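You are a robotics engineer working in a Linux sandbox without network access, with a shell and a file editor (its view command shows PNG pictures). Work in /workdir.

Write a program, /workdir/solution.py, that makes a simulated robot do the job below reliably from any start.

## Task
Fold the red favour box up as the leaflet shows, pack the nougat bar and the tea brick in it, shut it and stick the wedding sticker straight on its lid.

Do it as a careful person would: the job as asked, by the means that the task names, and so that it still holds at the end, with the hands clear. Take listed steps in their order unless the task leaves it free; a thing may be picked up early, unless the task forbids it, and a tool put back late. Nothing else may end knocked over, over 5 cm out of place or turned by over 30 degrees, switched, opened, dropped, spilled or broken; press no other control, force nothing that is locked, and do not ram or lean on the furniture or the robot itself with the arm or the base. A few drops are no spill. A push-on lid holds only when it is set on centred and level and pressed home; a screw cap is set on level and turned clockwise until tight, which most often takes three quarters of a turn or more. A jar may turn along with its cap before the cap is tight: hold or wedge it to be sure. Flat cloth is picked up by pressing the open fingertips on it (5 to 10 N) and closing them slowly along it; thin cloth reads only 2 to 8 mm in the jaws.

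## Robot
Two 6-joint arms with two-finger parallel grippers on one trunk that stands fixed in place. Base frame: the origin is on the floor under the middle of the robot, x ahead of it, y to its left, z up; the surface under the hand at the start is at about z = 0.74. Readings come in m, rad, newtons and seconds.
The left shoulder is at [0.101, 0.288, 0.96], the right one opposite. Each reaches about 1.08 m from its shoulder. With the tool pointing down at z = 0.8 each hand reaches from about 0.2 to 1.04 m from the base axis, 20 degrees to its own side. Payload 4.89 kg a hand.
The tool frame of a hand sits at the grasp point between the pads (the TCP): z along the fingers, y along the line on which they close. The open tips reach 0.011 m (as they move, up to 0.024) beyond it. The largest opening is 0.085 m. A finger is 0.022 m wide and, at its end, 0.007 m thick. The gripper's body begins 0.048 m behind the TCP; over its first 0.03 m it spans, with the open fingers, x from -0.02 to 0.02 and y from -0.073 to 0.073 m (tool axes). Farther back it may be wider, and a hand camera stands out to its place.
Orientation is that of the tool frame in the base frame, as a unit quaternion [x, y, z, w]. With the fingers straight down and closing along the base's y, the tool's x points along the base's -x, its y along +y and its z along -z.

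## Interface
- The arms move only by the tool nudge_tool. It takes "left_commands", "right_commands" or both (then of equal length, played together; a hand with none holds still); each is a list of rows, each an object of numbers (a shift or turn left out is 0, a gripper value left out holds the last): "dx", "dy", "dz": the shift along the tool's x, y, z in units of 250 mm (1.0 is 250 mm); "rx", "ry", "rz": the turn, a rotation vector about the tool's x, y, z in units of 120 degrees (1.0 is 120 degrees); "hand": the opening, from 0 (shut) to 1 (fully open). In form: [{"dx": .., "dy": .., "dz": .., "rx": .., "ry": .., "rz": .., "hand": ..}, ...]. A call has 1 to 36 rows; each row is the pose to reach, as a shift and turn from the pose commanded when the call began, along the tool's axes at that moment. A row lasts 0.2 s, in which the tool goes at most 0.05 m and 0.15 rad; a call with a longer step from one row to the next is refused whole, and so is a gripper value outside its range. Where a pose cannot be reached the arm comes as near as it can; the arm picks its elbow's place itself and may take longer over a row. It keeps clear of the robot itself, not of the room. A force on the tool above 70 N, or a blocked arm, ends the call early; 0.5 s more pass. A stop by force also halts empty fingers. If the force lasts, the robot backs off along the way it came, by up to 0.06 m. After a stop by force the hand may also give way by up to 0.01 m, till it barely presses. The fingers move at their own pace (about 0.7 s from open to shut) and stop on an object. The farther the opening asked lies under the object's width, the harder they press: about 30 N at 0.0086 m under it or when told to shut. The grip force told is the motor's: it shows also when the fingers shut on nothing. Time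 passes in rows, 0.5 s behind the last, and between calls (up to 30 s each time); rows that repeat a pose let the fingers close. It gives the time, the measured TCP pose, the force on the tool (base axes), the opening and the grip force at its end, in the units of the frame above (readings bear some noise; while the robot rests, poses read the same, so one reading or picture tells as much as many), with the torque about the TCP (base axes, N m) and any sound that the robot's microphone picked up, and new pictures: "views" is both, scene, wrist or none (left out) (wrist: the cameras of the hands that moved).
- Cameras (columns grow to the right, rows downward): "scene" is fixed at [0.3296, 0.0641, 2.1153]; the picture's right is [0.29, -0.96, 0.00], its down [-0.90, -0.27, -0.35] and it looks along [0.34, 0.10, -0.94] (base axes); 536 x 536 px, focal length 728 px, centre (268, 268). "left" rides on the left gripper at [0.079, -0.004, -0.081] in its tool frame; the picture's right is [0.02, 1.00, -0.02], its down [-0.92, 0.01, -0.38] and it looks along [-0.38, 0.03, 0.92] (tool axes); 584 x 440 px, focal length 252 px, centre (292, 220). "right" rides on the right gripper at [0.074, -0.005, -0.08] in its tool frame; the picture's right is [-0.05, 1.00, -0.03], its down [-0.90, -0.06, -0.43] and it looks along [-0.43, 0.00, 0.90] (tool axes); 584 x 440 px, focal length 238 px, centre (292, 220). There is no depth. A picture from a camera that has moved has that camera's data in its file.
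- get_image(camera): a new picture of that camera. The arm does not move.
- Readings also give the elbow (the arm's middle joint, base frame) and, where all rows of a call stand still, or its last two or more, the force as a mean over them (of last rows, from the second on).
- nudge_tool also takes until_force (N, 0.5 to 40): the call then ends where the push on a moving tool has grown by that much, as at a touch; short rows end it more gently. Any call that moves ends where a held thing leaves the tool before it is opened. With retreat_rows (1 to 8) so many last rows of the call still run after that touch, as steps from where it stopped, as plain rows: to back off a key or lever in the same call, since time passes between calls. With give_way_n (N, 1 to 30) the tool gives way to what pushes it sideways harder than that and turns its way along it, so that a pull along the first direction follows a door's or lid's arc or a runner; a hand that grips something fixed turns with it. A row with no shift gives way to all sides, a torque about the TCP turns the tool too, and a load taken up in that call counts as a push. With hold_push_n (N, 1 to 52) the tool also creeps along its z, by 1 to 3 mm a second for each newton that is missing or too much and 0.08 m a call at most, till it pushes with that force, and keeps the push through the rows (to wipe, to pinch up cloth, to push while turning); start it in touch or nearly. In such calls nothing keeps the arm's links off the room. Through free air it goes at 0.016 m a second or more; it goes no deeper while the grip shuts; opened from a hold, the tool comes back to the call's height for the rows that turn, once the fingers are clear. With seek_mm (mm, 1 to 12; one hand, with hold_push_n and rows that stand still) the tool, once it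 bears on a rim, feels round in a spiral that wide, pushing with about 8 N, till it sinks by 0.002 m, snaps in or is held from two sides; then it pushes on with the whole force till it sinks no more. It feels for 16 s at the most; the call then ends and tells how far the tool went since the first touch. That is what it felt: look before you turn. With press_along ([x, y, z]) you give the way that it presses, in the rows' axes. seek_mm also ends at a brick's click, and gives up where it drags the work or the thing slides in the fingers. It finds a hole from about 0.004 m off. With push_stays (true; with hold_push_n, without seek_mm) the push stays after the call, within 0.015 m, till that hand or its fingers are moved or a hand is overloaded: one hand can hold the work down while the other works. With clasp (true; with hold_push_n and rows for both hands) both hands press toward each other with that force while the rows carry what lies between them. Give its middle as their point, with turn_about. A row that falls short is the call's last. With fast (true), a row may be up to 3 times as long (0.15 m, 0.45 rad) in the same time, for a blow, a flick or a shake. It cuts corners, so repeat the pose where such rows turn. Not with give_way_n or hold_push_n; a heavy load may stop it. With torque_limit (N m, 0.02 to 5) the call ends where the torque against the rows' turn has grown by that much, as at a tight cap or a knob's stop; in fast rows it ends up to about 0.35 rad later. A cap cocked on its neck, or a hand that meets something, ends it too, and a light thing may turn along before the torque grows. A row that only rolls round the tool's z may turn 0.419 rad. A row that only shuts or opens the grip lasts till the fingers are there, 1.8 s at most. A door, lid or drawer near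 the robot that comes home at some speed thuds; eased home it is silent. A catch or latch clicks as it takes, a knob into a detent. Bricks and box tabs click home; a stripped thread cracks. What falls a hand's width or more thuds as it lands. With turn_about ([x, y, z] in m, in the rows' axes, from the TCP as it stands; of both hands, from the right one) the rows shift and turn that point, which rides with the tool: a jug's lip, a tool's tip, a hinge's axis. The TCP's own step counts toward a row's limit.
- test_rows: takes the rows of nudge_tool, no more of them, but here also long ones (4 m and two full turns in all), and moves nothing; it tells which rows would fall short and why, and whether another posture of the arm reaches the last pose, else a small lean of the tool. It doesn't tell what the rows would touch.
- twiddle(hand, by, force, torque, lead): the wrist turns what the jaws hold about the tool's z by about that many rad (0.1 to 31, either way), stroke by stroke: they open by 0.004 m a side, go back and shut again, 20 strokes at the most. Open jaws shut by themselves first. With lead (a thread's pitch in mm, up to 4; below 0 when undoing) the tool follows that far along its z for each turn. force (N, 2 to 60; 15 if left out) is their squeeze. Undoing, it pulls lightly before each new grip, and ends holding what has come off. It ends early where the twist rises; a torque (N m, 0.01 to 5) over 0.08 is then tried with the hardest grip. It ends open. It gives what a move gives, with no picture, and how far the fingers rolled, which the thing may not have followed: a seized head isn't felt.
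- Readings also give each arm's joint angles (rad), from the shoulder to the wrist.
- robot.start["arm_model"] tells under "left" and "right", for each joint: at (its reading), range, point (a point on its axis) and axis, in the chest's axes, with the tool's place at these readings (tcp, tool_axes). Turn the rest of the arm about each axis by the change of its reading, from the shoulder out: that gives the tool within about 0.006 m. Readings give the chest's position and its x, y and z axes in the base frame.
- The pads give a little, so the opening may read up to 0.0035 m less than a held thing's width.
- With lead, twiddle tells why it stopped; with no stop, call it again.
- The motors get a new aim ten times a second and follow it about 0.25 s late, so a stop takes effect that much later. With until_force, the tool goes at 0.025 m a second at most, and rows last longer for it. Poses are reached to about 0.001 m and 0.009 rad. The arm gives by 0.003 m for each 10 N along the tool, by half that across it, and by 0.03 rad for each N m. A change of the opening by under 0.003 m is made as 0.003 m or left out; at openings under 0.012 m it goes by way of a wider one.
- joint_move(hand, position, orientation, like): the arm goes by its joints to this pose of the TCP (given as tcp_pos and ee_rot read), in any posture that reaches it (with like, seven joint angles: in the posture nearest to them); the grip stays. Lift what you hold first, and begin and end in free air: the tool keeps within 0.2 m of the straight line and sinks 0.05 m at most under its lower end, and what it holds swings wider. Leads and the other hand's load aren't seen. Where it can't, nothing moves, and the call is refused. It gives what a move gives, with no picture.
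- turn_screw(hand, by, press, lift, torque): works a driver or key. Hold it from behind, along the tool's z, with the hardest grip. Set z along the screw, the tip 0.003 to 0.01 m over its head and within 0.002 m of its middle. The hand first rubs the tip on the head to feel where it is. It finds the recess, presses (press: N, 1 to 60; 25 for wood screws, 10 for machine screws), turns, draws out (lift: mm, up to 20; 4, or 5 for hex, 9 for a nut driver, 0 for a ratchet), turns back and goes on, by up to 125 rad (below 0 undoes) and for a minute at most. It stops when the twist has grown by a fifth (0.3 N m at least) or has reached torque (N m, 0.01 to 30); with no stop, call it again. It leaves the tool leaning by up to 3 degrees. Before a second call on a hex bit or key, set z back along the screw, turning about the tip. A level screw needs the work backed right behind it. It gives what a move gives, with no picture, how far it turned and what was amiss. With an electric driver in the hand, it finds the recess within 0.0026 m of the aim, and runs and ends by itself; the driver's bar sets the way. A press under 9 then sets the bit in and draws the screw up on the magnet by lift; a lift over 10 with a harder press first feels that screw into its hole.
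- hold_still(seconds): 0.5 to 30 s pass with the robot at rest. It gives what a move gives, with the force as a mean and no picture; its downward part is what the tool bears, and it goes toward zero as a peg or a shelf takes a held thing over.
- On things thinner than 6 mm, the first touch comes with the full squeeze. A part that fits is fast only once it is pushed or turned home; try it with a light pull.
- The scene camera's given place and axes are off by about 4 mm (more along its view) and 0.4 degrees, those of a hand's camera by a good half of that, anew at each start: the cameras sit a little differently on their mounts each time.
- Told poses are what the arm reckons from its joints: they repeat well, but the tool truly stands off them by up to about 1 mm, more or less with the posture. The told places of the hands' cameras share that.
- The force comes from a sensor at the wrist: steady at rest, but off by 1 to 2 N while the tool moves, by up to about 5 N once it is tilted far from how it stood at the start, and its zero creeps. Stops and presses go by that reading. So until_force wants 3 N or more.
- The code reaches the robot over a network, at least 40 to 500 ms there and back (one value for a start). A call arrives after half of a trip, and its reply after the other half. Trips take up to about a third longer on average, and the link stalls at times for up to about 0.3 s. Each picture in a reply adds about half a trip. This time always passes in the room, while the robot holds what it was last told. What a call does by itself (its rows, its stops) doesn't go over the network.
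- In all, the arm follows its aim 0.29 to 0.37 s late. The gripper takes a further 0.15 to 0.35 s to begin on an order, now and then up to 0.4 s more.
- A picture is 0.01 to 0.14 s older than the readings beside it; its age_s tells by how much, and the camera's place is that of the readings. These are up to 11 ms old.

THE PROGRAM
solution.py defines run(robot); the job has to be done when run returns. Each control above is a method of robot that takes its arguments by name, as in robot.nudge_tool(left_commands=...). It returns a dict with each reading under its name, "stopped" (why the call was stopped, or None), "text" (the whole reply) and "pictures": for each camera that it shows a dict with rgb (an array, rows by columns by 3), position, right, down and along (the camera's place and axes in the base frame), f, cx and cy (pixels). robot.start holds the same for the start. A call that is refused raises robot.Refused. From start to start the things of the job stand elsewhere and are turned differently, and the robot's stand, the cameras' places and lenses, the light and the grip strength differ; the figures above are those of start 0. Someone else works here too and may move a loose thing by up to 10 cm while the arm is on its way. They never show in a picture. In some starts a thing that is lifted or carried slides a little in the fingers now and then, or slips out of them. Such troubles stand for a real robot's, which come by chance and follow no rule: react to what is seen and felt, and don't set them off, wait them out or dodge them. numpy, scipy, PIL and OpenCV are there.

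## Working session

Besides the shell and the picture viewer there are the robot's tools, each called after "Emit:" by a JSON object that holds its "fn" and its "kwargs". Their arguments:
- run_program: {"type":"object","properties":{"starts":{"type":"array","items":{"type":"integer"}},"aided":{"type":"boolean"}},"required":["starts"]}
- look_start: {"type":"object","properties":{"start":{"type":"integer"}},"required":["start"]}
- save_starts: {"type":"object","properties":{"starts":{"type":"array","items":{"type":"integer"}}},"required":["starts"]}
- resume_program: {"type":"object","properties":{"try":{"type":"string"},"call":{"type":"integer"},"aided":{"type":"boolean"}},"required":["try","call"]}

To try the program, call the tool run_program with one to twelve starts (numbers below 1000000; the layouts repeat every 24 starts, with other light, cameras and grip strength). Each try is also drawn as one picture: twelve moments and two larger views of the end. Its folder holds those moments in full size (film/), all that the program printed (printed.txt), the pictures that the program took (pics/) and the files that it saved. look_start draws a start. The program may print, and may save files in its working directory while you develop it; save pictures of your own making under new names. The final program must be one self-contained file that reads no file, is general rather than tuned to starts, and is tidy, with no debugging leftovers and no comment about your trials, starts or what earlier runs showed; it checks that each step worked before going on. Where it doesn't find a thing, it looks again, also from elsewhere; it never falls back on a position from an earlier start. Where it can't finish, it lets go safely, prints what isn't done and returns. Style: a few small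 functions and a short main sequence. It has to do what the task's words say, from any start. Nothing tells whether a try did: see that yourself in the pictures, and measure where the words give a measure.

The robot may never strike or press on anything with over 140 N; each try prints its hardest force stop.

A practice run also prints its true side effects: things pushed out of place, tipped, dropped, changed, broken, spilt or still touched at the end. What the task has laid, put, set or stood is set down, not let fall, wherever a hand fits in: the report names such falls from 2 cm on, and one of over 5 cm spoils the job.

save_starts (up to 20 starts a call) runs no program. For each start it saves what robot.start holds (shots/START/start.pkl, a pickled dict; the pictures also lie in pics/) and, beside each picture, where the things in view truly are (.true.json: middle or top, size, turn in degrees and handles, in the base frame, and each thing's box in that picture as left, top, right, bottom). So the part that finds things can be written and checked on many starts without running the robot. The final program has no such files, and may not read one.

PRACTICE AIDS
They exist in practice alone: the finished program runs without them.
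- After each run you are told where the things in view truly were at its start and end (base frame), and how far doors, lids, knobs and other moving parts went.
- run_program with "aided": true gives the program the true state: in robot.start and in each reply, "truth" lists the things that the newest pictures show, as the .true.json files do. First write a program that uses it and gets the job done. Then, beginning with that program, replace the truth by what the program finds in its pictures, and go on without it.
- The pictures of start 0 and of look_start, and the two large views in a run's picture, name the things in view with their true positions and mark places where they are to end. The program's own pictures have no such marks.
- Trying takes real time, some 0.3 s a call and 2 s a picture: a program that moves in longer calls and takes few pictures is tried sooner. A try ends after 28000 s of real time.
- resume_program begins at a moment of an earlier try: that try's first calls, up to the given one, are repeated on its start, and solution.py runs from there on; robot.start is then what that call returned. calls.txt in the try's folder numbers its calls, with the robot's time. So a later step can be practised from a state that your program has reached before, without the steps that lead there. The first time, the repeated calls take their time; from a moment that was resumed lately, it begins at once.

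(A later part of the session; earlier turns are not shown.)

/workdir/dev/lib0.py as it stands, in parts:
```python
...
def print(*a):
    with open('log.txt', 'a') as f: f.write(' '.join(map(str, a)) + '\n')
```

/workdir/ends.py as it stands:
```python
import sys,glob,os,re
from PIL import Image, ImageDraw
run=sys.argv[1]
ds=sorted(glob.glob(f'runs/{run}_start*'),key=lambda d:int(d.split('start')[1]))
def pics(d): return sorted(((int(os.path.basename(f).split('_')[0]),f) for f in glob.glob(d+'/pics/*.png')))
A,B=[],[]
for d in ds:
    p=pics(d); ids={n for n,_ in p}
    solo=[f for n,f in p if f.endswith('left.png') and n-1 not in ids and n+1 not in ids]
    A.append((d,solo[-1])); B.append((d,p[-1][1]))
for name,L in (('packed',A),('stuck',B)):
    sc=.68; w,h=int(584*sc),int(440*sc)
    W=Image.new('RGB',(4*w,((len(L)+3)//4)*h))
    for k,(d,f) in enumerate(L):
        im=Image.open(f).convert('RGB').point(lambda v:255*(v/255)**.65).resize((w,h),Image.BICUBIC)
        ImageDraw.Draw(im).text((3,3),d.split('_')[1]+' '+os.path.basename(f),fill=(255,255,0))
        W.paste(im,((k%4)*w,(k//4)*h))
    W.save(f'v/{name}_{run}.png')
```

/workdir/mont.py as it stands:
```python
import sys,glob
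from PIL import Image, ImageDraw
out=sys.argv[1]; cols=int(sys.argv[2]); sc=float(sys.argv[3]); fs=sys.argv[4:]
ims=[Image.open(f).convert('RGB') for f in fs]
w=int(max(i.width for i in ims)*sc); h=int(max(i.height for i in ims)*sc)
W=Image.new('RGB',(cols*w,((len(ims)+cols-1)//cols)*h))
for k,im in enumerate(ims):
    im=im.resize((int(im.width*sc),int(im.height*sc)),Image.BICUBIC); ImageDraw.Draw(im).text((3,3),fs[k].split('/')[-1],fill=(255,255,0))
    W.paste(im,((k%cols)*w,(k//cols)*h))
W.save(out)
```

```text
truly, parts that move: red favour box right front ear turns from 90 (shut) to 0 (open) degrees: -0 at the start, -27.3 to 139.4 on the way, 89.5 at the end; red favour box front wall turns from 90 (shut) to 0 (open) degrees: 0 at the start, -18.7 to 147.8 on the way, 89.4 at the end; red favour box right inner wall turns from 90 (shut) to 0 (open) degrees: 0 at the start, 0 to 110 on the way, 87.9 at the end; red favour box right wall top turns from 90 (shut) to 0 (open) degrees: 0 at the start, -2.8 to 94.2 on the way, 91.5 at the end; red favour box right outer wall turns from 90 (shut) to 0 (open) degrees: -0 at the start, -2.5 to 90.4 on the way, 89.5 at the end; red favour box left front ear turns from 90 (shut) to 0 (open) degrees: -0 at the start, -27.3 to 139.2 on the way, 89.5 at the end; red favour box left inner wall turns from 90 (shut) to 0 (open) degrees: 0 at the start, 0 to 111.1 on the way, 88.4 at the end; red favour box left wall top turns from 90 (shut) to 0 (open) degrees: 0 at the start, -2.8 to 93.6 on the way, 90.9 at the end
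The box is folded, packed and shut, and the sticker is on its lid.

start 174: the program ran to its end; ended at 1085 s after 499 calls; force stops 0; side effects: none; picture: runs/085_start174/film.png
truly, at the start (base frame, m): red favour box middle [0.763, -0.091, 0.749], turned -117.0 degrees; nougat bar middle [1.002, 0.126, 0.757], turned -27.0 degrees; red favour box inside top [0.767, -0.093, 0.75], turned -117.0 degrees; tea brick middle [0.995, 0.01, 0.757], turned -23.0 degrees; wedding sticker middle [0.943, -0.456, 0.822], turned -104.0 degrees; red favour box left front ear middle [0.74, 0.056, 0.749], turned to -0.0 degrees (shut 90.0, open 0.0); red favour box front wall middle [0.684, -0.05, 0.749], turned to 0.0 degrees (shut 90.0, open 0.0); red favour box left wall top middle [0.84, 0.057, 0.749], turned to 0.0 degrees (shut 90.0, open 0.0); red favour box left outer wall middle [0.824, 0.025, 0.749], turned to -0.0 degrees (shut 90.0, open 0.0); red favour box left inner wall middle [0.856, 0.088, 0.749], turned to 0.0 degrees (shut 90.0, open 0.0); red favour box right inner wall middle [0.67, -0.271, 0.749], turned to 0.0 degrees (shut 90.0, open 0.0); red favour box right wall top middle [0.686, -0.24, 0.749], turned to 0.0 degrees (shut 90.0, open 0.0); red favour box right front ear middle [0.63, -0.158, 0.749], turned to -0.0 degrees (shut 90.0, open 0.0); red favour box left back ear middle [0.897, -0.025, 0.749], turned to 0.0 degrees (shut 90.0, open 0.0); red favour box right outer wall middle [0.703, -0.208, 0.749], turned to -0.0 degrees (shut 90.0, open 0.0); red favour box back wall middle [0.843, -0.133, 0.749], turned to -0.0 degrees (shut 90.0, open 0.0)
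truly, at the end (base frame, m): wedding sticker middle [0.734, -0.156, 0.814], turned -92.0 degrees; red favour box right wall top middle [0.73, -0.231, 0.814], turned to 87.3 degrees (shut 90.0, open 0.0); red favour box right outer wall middle [0.73, -0.234, 0.782], turned to 89.6 degrees (shut 90.0, open 0.0); red favour box right inner wall middle [0.73, -0.227, 0.782], turned to 92.1 degrees (shut 90.0, open 0.0); red favour box right lid wing middle [0.731, -0.223, 0.788], turned to 89.4 degrees (shut 90.0, open 0.0); red favour box front wall middle [0.674, -0.134, 0.781], turned to 89.4 degrees (shut 90.0, open 0.0); red favour box tuck flap middle [0.677, -0.135, 0.78], turned to 88.1 degrees (shut 90.0, open 0.0)
truly, parts that move: red favour box left front ear turns from 90 (shut) to 0 (open) degrees: -0 at the start, -27.8 to 138.4 on the way, 89.5 at the end; red favour box front wall turns from 90 (shut) to 0 (open) degrees: 0 at the start, -18.9 to 148.4 on the way, 89.4 at the end; red favour box left wall top turns from 90 (shut) to 0 (open) degrees: 0 at the start, -3.3 to 94.3 on the way, 91.8 at the end; red favour box left outer wall turns from 90 (shut) to 0 (open) degrees: -0 at the start, -0.7 to 90.4 on the way, 89.6 at the end; red favour box left inner wall turns from 90 (shut) to 0 (open) degrees: 0 at the start, 0 to 110 on the way, 87.6 at the end; red favour box right inner wall turns from 90 (shut) to 0 (open) degrees: 0 at the start, 0 to 111.1 on the way, 92.1 at the end; red favour box right wall top turns from 90 (shut) to 0 (open) degrees: 0 at the start, -3.2 to 89.9 on the way, 87.3 at the end; red favour box right front ear turns from 90 (shut) to 0 (open) degrees: -0 at the start, -27.8 to 139.8 on the way, 89.5 at the end
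The box is folded, packed and shut, and the sticker is on its lid.

start 175: the program ran to its end; ended at 1110 s after 473 calls; force stops 0; side effects: none; picture: runs/085_start175/film.png
truly, at the start (base frame, m): red favour box middle [0.735, -0.068, 0.747], turned -97.0 degrees; nougat bar middle [0.741, 0.25, 0.756], turned -3.0 degrees; red favour box inside top [0.739, -0.068, 0.749], turned -97.0 degrees; tea brick middle [0.901, 0.233, 0.756], turned 99.0 degrees; wedding sticker middle [0.998, -0.313, 0.82], turned -71.0 degrees; red favour box right front ear middle [0.629, -0.174, 0.747], turned to -0.0 degrees (shut 90.0, open 0.0); red favour box left inner wall middle [0.76, 0.134, 0.747], turned to 0.0 degrees (shut 90.0, open 0.0); red favour box left front ear middle [0.659, 0.062, 0.747], turned to -0.0 degrees (shut 90.0, open 0.0); red favour box left wall top middle [0.755, 0.098, 0.747], turned to 0.0 degrees (shut 90.0, open 0.0); red favour box front wall middle [0.643, -0.056, 0.747], turned to 0.0 degrees (shut 90.0, open 0.0); red favour box right wall top middle [0.714, -0.233, 0.747], turned to 0.0 degrees (shut 90.0, open 0.0); red favour box right outer wall middle [0.718, -0.196, 0.747], turned to -0.0 degrees (shut 90.0, open 0.0); red favour box right inner wall middle [0.709, -0.269, 0.747], turned to 0.0 degrees (shut 90.0, open 0.0); red favour box left outer wall middle [0.751, 0.061, 0.747], turned to -0.0 degrees (shut 90.0, open 0.0); red favour box left back ear middle [0.84, 0.039, 0.747], turned to 0.0 degrees (shut 90.0, open 0.0); red favour box right back ear middle [0.81, -0.197, 0.747], turned to 0.0 degrees (shut 90.0, open 0.0)
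truly, at the end (base frame, m): wedding sticker middle [0.722, -0.095, 0.814], turned -87.0 degrees; red favour box right wall top middle [0.727, -0.165, 0.814], turned to 92.2 degrees (shut 90.0, open 0.0); red favour box right outer wall middle [0.727, -0.169, 0.781], turned to 89.6 degrees (shut 90.0, open 0.0); red favour box right inner wall middle [0.726, -0.162, 0.781], turned to 87.2 degrees (shut 90.0, open 0.0); red favour box right lid wing middle [0.728, -0.157, 0.787], turned to 89.7 degrees (shut 90.0, open 0.0)
truly, parts that move: red favour box right front ear turns from 90 (shut) to 0 (open) degrees: -0 at the start, -27.8 to 140.2 on the way, 89.5 at the end; red favour box left inner wall turns from 90 (shut) to 0 (open) degrees: 0 at the start, 0 to 117.8 on the way, 96.5 at the end; red favour box left front ear turns from 90 (shut) to 0 (open) degrees: -0 at the start, -27.8 to 137 on the way, 89.5 at the end; red favour box left wall top turns from 90 (shut) to 0 (open) degrees: 0 at the start, -3.2 to 86.7 on the way, 82.9 at the end; red favour box front wall turns from 90 (shut) to 0 (open) degrees: 0 at the start, -18.8 to 148.4 on the way, 89.4 at the end; red favour box right wall top turns from 90 (shut) to 0 (open) degrees: 0 at the start, -3.3 to 94.3 on the way, 92.2 at the end; red favour box right outer wall turns from 90 (shut) to 0 (open) degrees: -0 at the start, -0.8 to 90.4 on the way, 89.6 at the end; red favour box right inner wall turns from 90 (shut) to 0 (open) degrees: 0 at the start, 0 to 107.8 on the way, 87.2 at the end
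The box is folded, packed and shut, and the sticker is on its lid.

start 176: the program ran to its end; ended at 1098 s after 465 calls; force stops 0; side effects: none; picture: runs/085_start176/film.png
truly, at the start (base frame, m): red favour box middle [0.718, 0.135, 0.746], turned -86.0 degrees; nougat bar middle [0.739, 0.453, 0.754], turned 14.0 degrees; red favour box inside top [0.722, 0.135, 0.747], turned -86.0 degrees; tea brick middle [0.821, 0.351, 0.754], turned -33.0 degrees; wedding sticker middle [0.871, -0.253, 0.818], turned -87.0 degrees; red favour box left front ear middle [0.624, 0.238, 0.746], turned to -0.0 degrees (shut 90.0, open 0.0); red favour box left inner wall middle [0.704, 0.33, 0.746], turned to 0.0 degrees (shut 90.0, open 0.0); red favour box left wall top middle [0.706, 0.294, 0.746], turned to 0.0 degrees (shut 90.0, open 0.0); red favour box left outer wall middle [0.709, 0.257, 0.746], turned to -0.0 degrees (shut 90.0, open 0.0); red favour box right front ear middle [0.641, 0.018, 0.746], turned to -0.0 degrees (shut 90.0, open 0.0); red favour box front wall middle [0.631, 0.128, 0.746], turned to 0.0 degrees (shut 90.0, open 0.0); red favour box right inner wall middle [0.733, -0.061, 0.746], turned to 0.0 degrees (shut 90.0, open 0.0); red favour box right wall top middle [0.73, -0.025, 0.746], turned to 0.0 degrees (shut 90.0, open 0.0); red favour box right outer wall middle [0.728, 0.012, 0.746], turned to -0.0 degrees (shut 90.0, open 0.0); red favour box left back ear middle [0.796, 0.251, 0.746], turned to 0.0 degrees (shut 90.0, open 0.0)
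truly, at the end (base frame, m): wedding sticker middle [0.693, 0.113, 0.812], turned -84.0 degrees; red favour box left wall top middle [0.68, 0.221, 0.813], turned to 86.4 degrees (shut 90.0, open 0.0); red favour box left outer wall middle [0.68, 0.224, 0.779], turned to 89.6 degrees (shut 90.0, open 0.0); red favour box left lid wing middle [0.682, 0.212, 0.785], turned to 90.6 degrees (shut 90.0, open 0.0); red favour box front wall middle [0.634, 0.129, 0.779], turned to 89.3 degrees (shut 90.0, open 0.0); red favour box tuck flap middle [0.637, 0.13, 0.778], turned to 88.1 degrees (shut 90.0, open 0.0); red favour box lid middle [0.689, 0.135, 0.81], turned to 91.5 degrees (shut 90.0, open 0.0)
truly, parts that move: red favour box left front ear turns from 90 (shut) to 0 (open) degrees: -0 at the start, -27.6 to 140.1 on the way, 89.5 at the end; red favour box left inner wall turns from 90 (shut) to 0 (open) degrees: 0 at the start, 0 to 110.9 on the way, 92.9 at the end; red favour box left wall top turns from 90 (shut) to 0 (open) degrees: 0 at the start, -3.5 to 89.1 on the way, 86.4 at the end; red favour box left outer wall turns from 90 (shut) to 0 (open) degrees: -0 at the start, -0 to 92.7 on the way, 89.6 at the end; red favour box right front ear turns from 90 (shut) to 0 (open) degrees: -0 at the start, -27.6 to 139.8 on the way, 89.5 at the end; red favour box front wall turns from 90 (shut) to 0 (open) degrees: 0 at the start, -18.6 to 148 on the way, 89.3 at the end; red favour box right inner wall turns from 90 (shut) to 0 (open) degrees: 0 at the start, 0 to 108.2 on the way, 87.5 at the end; red favour box right wall top turns from 90 (shut) to 0 (open) degrees: 0 at the start, -3.3 to 94.4 on the way, 91.8 at the end
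The box is folded, packed and shut, and the sticker is on its lid.

start 177: the program ran to its end; ended at 1121 s after 510 calls; force stops 0; side effects: none; picture: runs/085_start177/film.png
truly, at the start (base frame, m): red favour box middle [0.74, -0.143, 0.751], turned -97.0 degrees; nougat bar middle [1.004, 0.07, 0.759], turned -83.0 degrees; red favour box inside top [0.744, -0.143, 0.752], turned -97.0 degrees; tea brick middle [0.753, 0.251, 0.759], turned -93.0 degrees; wedding sticker middle [0.769, -0.461, 0.824], turned -94.0 degrees; red favour box right front ear middle [0.637, -0.245, 0.751], turned to -0.0 degrees (shut 90.0, open 0.0); red favour box right inner wall middle [0.715, -0.332, 0.751], turned to 0.0 degrees (shut 90.0, open 0.0); red favour box right wall top middle [0.72, -0.299, 0.751], turned to 0.0 degrees (shut 90.0, open 0.0); red favour box right outer wall middle [0.724, -0.265, 0.751], turned to -0.0 degrees (shut 90.0, open 0.0); red favour box left inner wall middle [0.764, 0.047, 0.751], turned to 0.0 degrees (shut 90.0, open 0.0); red favour box left front ear middle [0.666, -0.018, 0.751], turned to -0.0 degrees (shut 90.0, open 0.0); red favour box left wall top middle [0.76, 0.013, 0.751], turned to 0.0 degrees (shut 90.0, open 0.0); red favour box right back ear middle [0.813, -0.268, 0.751], turned to 0.0 degrees (shut 90.0, open 0.0); red favour box front wall middle [0.65, -0.131, 0.751], turned to 0.0 degrees (shut 90.0, open 0.0); label feeder middle [0.814, -0.464, 0.787], turned -94.0 degrees; red favour box left outer wall middle [0.755, -0.021, 0.751], turned to -0.0 degrees (shut 90.0, open 0.0)
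truly, at the end (base frame, m): red favour box middle [0.694, -0.091, 0.751], turned -98.0 degrees; wedding sticker middle [0.69, -0.113, 0.812], turned -98.0 degrees; red favour box right wall top middle [0.681, -0.179, 0.813], turned to 92.1 degrees (shut 90.0, open 0.0); red favour box right outer wall middle [0.681, -0.182, 0.782], turned to 89.6 degrees (shut 90.0, open 0.0); red favour box right inner wall middle [0.682, -0.175, 0.782], turned to 87.2 degrees (shut 90.0, open 0.0); red favour box right lid wing middle [0.684, -0.171, 0.787], turned to 90.6 degrees (shut 90.0, open 0.0); red favour box front wall middle [0.635, -0.083, 0.781], turned to 89.5 degrees (shut 90.0, open 0.0); red favour box tuck flap middle [0.638, -0.083, 0.781], turned to 88.1 degrees (shut 90.0, open 0.0)
truly, parts that move: red favour box right front ear turns from 90 (shut) to 0 (open) degrees: -0 at the start, -27.8 to 139.7 on the way, 89.5 at the end; red favour box right inner wall turns from 90 (shut) to 0 (open) degrees: 0 at the start, 0 to 109.2 on the way, 87.2 at the end; red favour box right wall top turns from 90 (shut) to 0 (open) degrees: 0 at the start, -3.2 to 94.8 on the way, 92.1 at the end; red favour box right outer wall turns from 90 (shut) to 0 (open) degrees: -0 at the start, -0.8 to 90.4 on the way, 89.6 at the end; red favour box left inner wall turns from 90 (shut) to 0 (open) degrees: 0 at the start, 0 to 115.5 on the way, 94.7 at the end; red favour box left front ear turns from 90 (shut) to 0 (open) degrees: -0 at the start, -27.8 to 137 on the way, 89.5 at the end; red favour box left wall top turns from 90 (shut) to 0 (open) degrees: 0 at the start, -3.3 to 88.9 on the way, 84.6 at the end; red favour box right back ear turns from 90 (shut) to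 0 (open) degrees: 0 at the start, -27.8 to 153.5 on the way, 89.5 at the end
The box is folded, packed and shut, and the sticker is on its lid.

start 178: the program ran to its end; ended at 1001 s after 464 calls; force stops 0; side effects: none; picture: runs/085_start178/film.png
truly, at the start (base frame, m): red favour box middle [0.727, -0.005, 0.74], turned -108.0 degrees; nougat bar middle [0.96, 0.246, 0.749], turned 121.0 degrees; red favour box inside top [0.732, -0.006, 0.742], turned -108.0 degrees; tea brick middle [0.797, 0.332, 0.749], turned 31.0 degrees; wedding sticker middle [1.014, -0.328, 0.813], turned -50.0 degrees; red favour box right inner wall middle [0.667, -0.195, 0.74], turned to 0.0 degrees (shut 90.0, open 0.0); red favour box right wall top middle [0.678, -0.161, 0.74], turned to 0.0 degrees (shut 90.0, open 0.0); red favour box right outer wall middle [0.689, -0.126, 0.74], turned to -0.0 degrees (shut 90.0, open 0.0); red favour box right back ear middle [0.777, -0.142, 0.74], turned to 0.0 degrees (shut 90.0, open 0.0); red favour box right front ear middle [0.608, -0.089, 0.74], turned to -0.0 degrees (shut 90.0, open 0.0); red favour box right lid wing middle [0.865, -0.161, 0.74], turned to 0.0 degrees (shut 90.0, open 0.0); red favour box left front ear middle [0.678, 0.132, 0.74], turned to -0.0 degrees (shut 90.0, open 0.0); red favour box back wall middle [0.813, -0.032, 0.74], turned to -0.0 degrees (shut 90.0, open 0.0); red favour box front wall middle [0.642, 0.022, 0.74], turned to 0.0 degrees (shut 90.0, open 0.0); red favour box left inner wall middle [0.788, 0.185, 0.74], turned to 0.0 degrees (shut 90.0, open 0.0); red favour box left wall top middle [0.777, 0.151, 0.74], turned to 0.0 degrees (shut 90.0, open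 0.0)
truly, at the end (base frame, m): wedding sticker middle [0.72, -0.023, 0.806], turned -98.0 degrees
truly, parts that move: red favour box right inner wall turns from 90 (shut) to 0 (open) degrees: 0 at the start, 0 to 107.5 on the way, 87.5 at the end; red favour box right wall top turns from 90 (shut) to 0 (open) degrees: 0 at the start, -3.3 to 94.4 on the way, 91.9 at the end; red favour box right outer wall turns from 90 (shut) to 0 (open) degrees: -0 at the start, -0.7 to 90.4 on the way, 89.6 at the end; red favour box right back ear turns from 90 (shut) to 0 (open) degrees: 0 at the start, -27.9 to 153.1 on the way, 89.5 at the end; red favour box right front ear turns from 90 (shut) to 0 (open) degrees: -0 at the start, -24.9 to 139.2 on the way, 89.5 at the end; red favour box right lid wing turns from 90 (shut) to 0 (open) degrees: 0 at the start, 0 to 154.7 on the way, 89.5 at the end; red favour box left front ear turns from 90 (shut) to 0 (open) degrees: -0 at the start, -24.9 to 138.6 on the way, 89.5 at the end; red favour box back wall turns from 90 (shut) to 0 (open) degrees: -0 at the start, -0 to 148.2 on the way, 90.9 at the end
The box is folded, packed and shut, and the sticker is on its lid.
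```

```bash
cd /workdir && python3 ends.py 085 && cmp solution.py runs/085_start178/solution.py && cmp solution.py runs/084_start132/solution.py && echo same; grep -n "truth\|open(\|pickle\|print(\|job\.rep\|#" solution.py; python3 - <<'EOF'
import glob,os
for d in sorted(glob.glob('runs/08[45]_start*')):
    p=sorted(((int(os.path.basename(f).split('_')[0]),f) for f in glob.glob(d+'/pics/*.png'))); ids={n for n,_ in p}
    print(d[5:],'left',[n for n,f in p if n>200 and f.endswith('left.png') and n-1 not in ids and n+1 not in ids],'right',[n for n,f in p if n>200 and f.endswith('right.png') and n-1 not in ids and n+1 not in ids])
EOF
```

```text
same
1562:        print(f'The {hand.name} hand is not clear: {trouble}.')
1575:            print(f"Stopped: {trouble}. Not done: {', '.join(name for _, name in STEPS[done:])}.")
1579:    print('The box is folded, packed and shut, and the sticker is on its lid.')
084_start1019 left [365, 382, 397, 406, 430, 445] right [480]
084_start1033 left [391, 408, 423, 432, 441, 456] right [489]
084_start132 left [379, 394, 403, 413, 422, 437] right [472]
084_start133 left [378, 393, 402, 412, 421, 436] right [471]
084_start134 left [392, 407, 416, 426, 435, 450] right [484]
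084_start135 left [375, 390, 399, 409, 418, 433] right [467]
084_start136 left [377, 392, 401, 410, 425] right [459]
084_start137 left [378, 393, 402, 427, 442] right [477]
084_start138 left [370, 385, 394, 419, 434] right [469]
084_start139 left [366, 381, 390, 400, 409, 424] right [458]
084_start140 left [378, 390, 399, 414, 423, 432, 447] right [481]
084_start141 left [398, 413, 422, 432, 441, 456] right [491]
085_start142 left [390, 405, 414, 438, 453] right [487]
085_start143 left [380, 395, 404, 414, 429] right [463]
085_start168 left [376, 391, 400, 409, 424] right [459]
085_start170 left [373, 388, 397, 423, 438] right [473]
085_start171 left [381, 396, 405, 415, 424, 439] right [475]
085_start172 left [372, 387, 396, 406, 421] right [456]
085_start173 left [377, 392, 401, 411, 420, 435] right [470]
085_start174 left [382, 397, 406, 432, 447] right [482]
085_start175 left [370, 385, 394, 404, 419] right [455]
085_start176 left [362, 377, 386, 396, 411] right [447]
085_start177 left [399, 414, 423, 433, 442, 457] right [493]
085_start178 left [362, 377, 386, 396, 411] right [446]
```

View /workdir/v/packed_085.png

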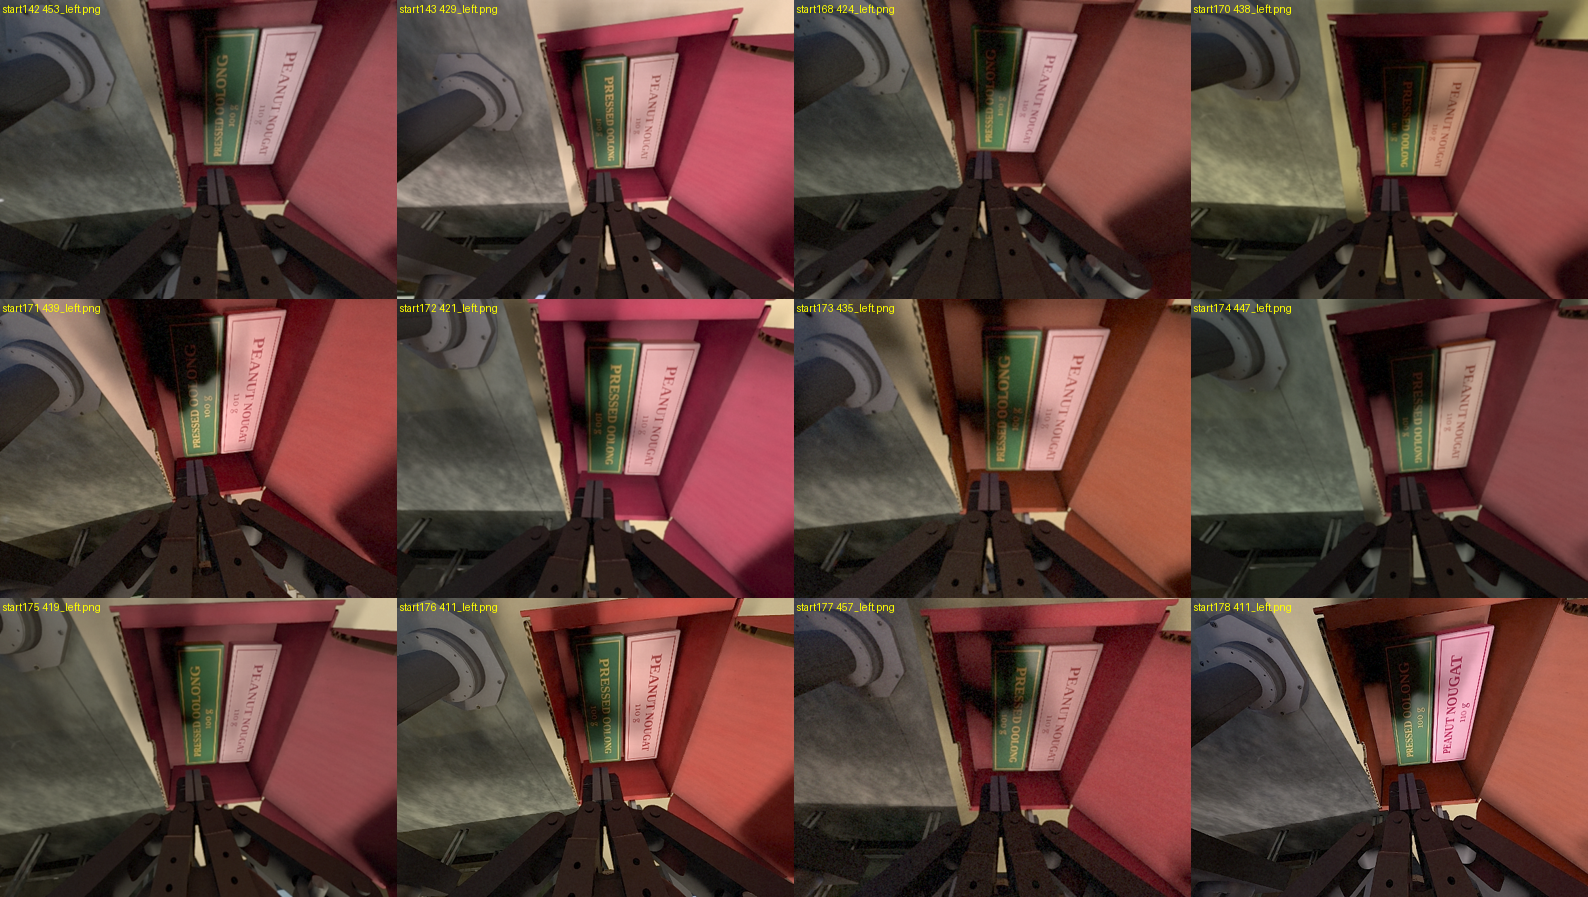

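View /workdir/v/stuck_085.png

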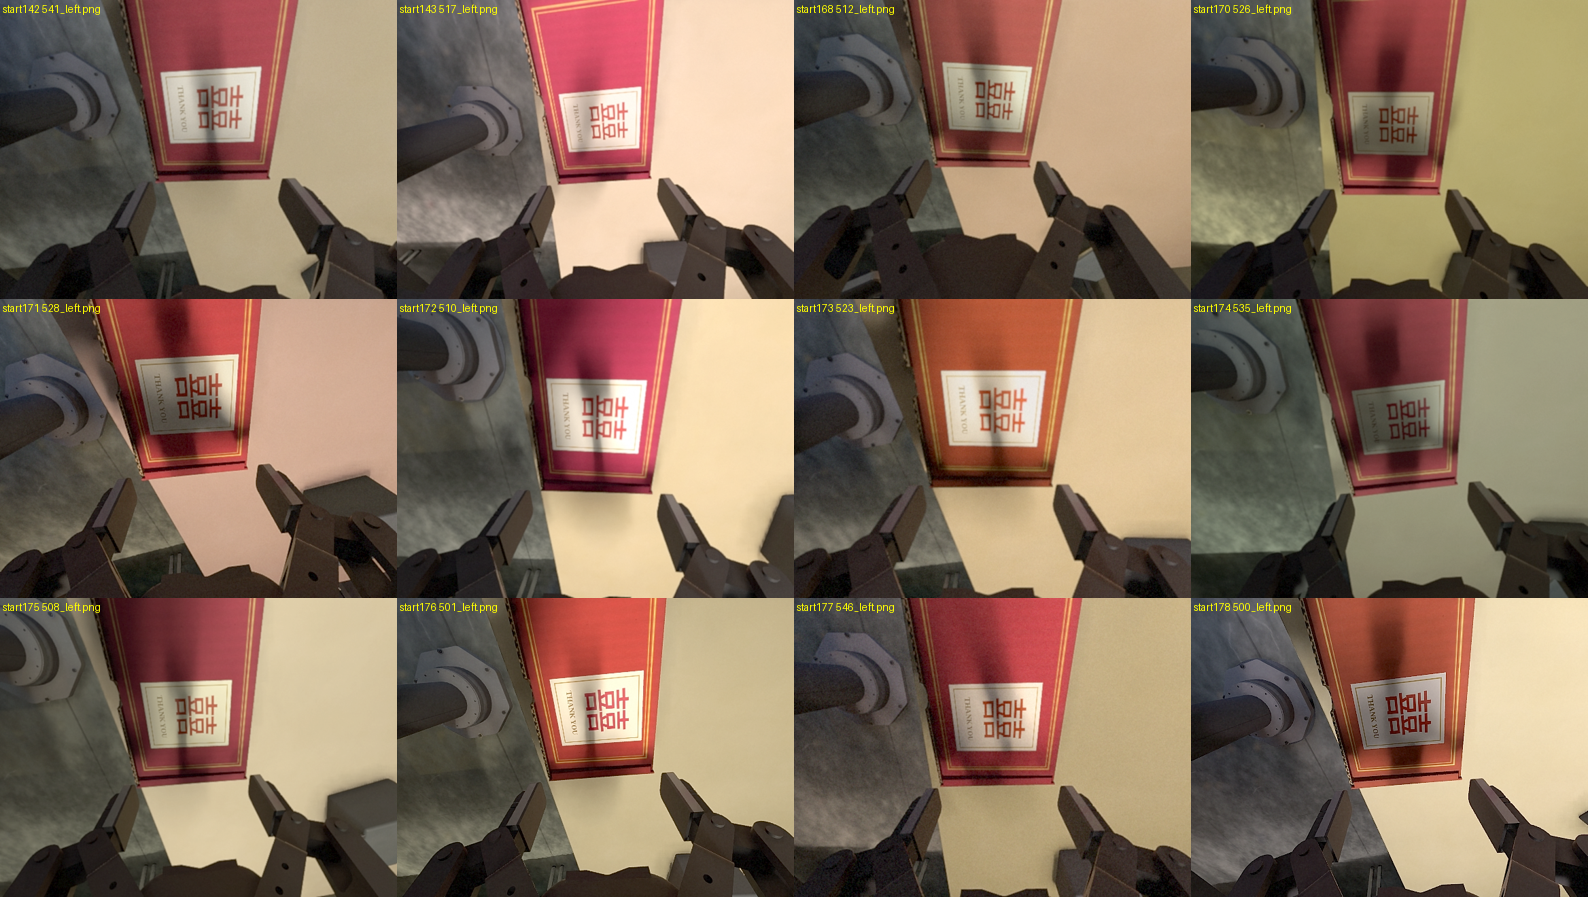

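```bash
cd /workdir && R=runs/084_start; python3 mont.py v/re.png 4 0.62 ${R}140/pics/378_left.png ${R}140/pics/390_left.png ${R}140/pics/399_left.png ${R}140/pics/414_left.png ${R}1019/pics/365_left.png ${R}1019/pics/382_left.png ${R}1033/pics/391_left.png ${R}1033/pics/408_left.png; sed -n 365,384p ${R}1019/calls.txt | tr '\n' ';'; echo; sed -n 391,410p ${R}1033/calls.txt | tr '\n' ';'; echo; sed -n 378,401p ${R}140/calls.txt | tr '\n' ';'
```

```text
365 847.6 s nudge_tool;366 850.4 s nudge_tool;367 851.8 s nudge_tool;368 855.9 s nudge_tool;369 857.1 s nudge_tool;370 858.9 s nudge_tool;371 860.7 s nudge_tool;372 860.9 s get_image;373 864.2 s nudge_tool;374 867.1 s nudge_tool;375 867.2 s get_image;376 867.4 s get_image;377 867.6 s get_image;378 868.9 s get_image;379 876.8 s nudge_tool;380 880.4 s nudge_tool;381 882.7 s nudge_tool;382 884.1 s nudge_tool;383 889.1 s nudge_tool;384 890.1 s nudge_tool;
391 912.5 s nudge_tool;392 913.9 s nudge_tool;393 918.1 s nudge_tool;394 920.0 s nudge_tool;395 922.7 s nudge_tool;396 924.5 s nudge_tool;397 924.7 s get_image;398 928.1 s nudge_tool;399 931.5 s nudge_tool;400 931.7 s get_image;401 932.0 s get_image;402 932.3 s get_image;403 933.7 s get_image;404 941.4 s nudge_tool;405 943.2 s nudge_tool;406 943.4 s get_image;407 945.3 s nudge_tool;408 948.3 s nudge_tool;409 950.3 s nudge_tool;410 951.9 s nudge_tool;
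378 957.4 s nudge_tool;379 959.9 s nudge_tool;380 962.9 s nudge_tool;381 964.6 s nudge_tool;382 969.0 s nudge_tool;383 970.3 s nudge_tool;384 972.3 s nudge_tool;385 974.4 s nudge_tool;386 974.8 s get_image;387 978.6 s nudge_tool;388 981.4 s nudge_tool;389 981.7 s get_image;390 982.3 s get_image;391 982.8 s get_image;392 984.6 s get_image;393 992.4 s nudge_tool;394 996.2 s nudge_tool;395 996.5 s get_image;396 998.8 s nudge_tool;397 1002.0 s nudge_tool;398 1004.3 s nudge_tool;399 1006.1 s nudge_tool;400 1010.5 s nudge_tool;401 1010.9 s get_image;
```

View /workdir/v/re.png

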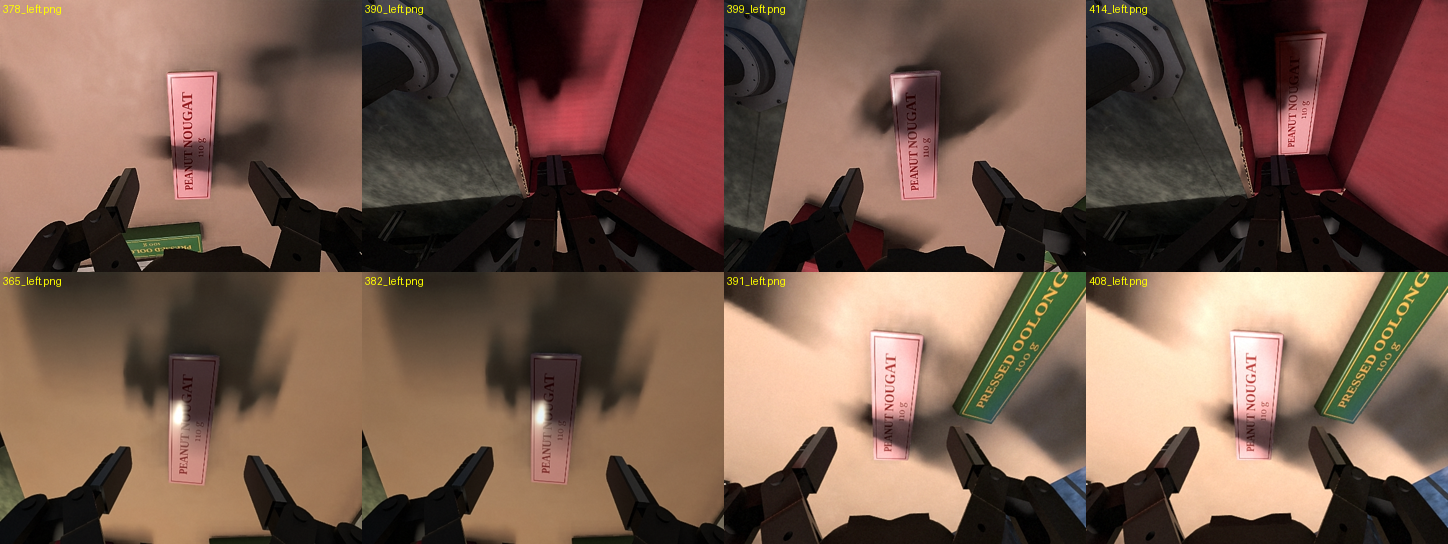

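View /workdir/runs/085_start175/film.png

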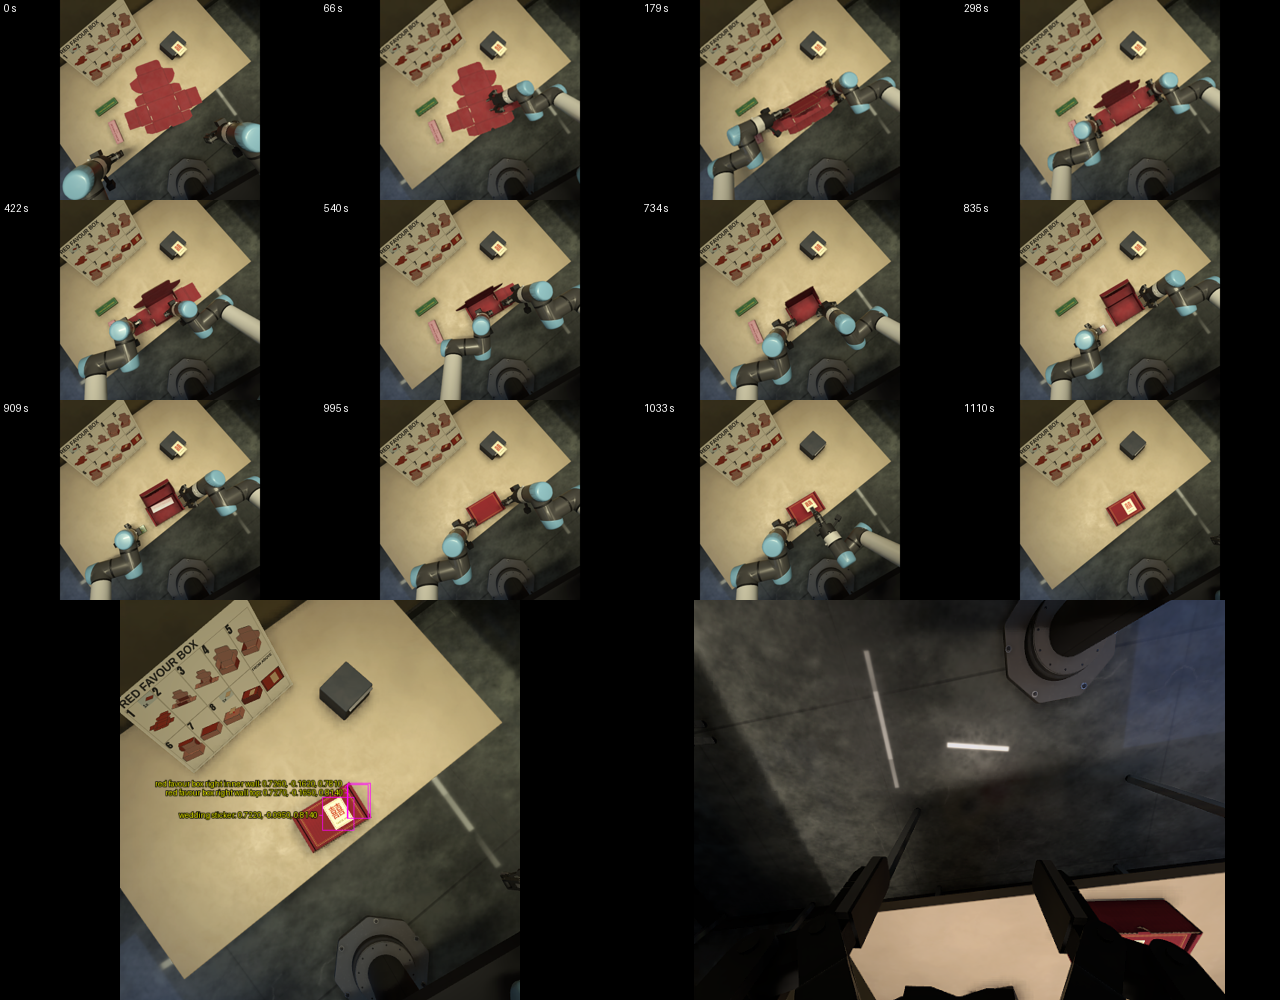

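```bash
cd /workdir && grep -H Stopped runs/0{67,74,78,83,84,85}_*/printed.txt | cut -c1-150; ls -d runs/0{67,74,78,83}_* | wc -l; grep -L "sticker is on its lid" runs/0{67,74,78,83,84,85}_*/printed.txt; python3 -m py_compile solution.py && cmp solution.py runs/085_start178/solution.py && echo final-ok
```

```text
runs/067_start78/printed.txt:Stopped: the tabs of a side wall do not click home. Not done: folding the box, packing the bars, shutting the lid, puttin
runs/067_start80/printed.txt:Stopped: the card is not between the fingers. Not done: folding the box, packing the bars, shutting the lid, putting the 
runs/078_start145/printed.txt:Stopped: a bar is not to be seen. Not done: folding the box, packing the bars, shutting the lid, putting the sticker on,
runs/083_start1019/printed.txt:Stopped: the bars are not both in the box. Not done: packing the bars, shutting the lid, putting the sticker on, parkin
runs/083_start1033/printed.txt:Stopped: the bars are not both in the box. Not done: packing the bars, shutting the lid, putting the sticker on, parkin
43
runs/067_start78/printed.txt
runs/067_start80/printed.txt
runs/078_start145/printed.txt
runs/083_start1019/printed.txt
runs/083_start1033/printed.txt
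final-ok
```

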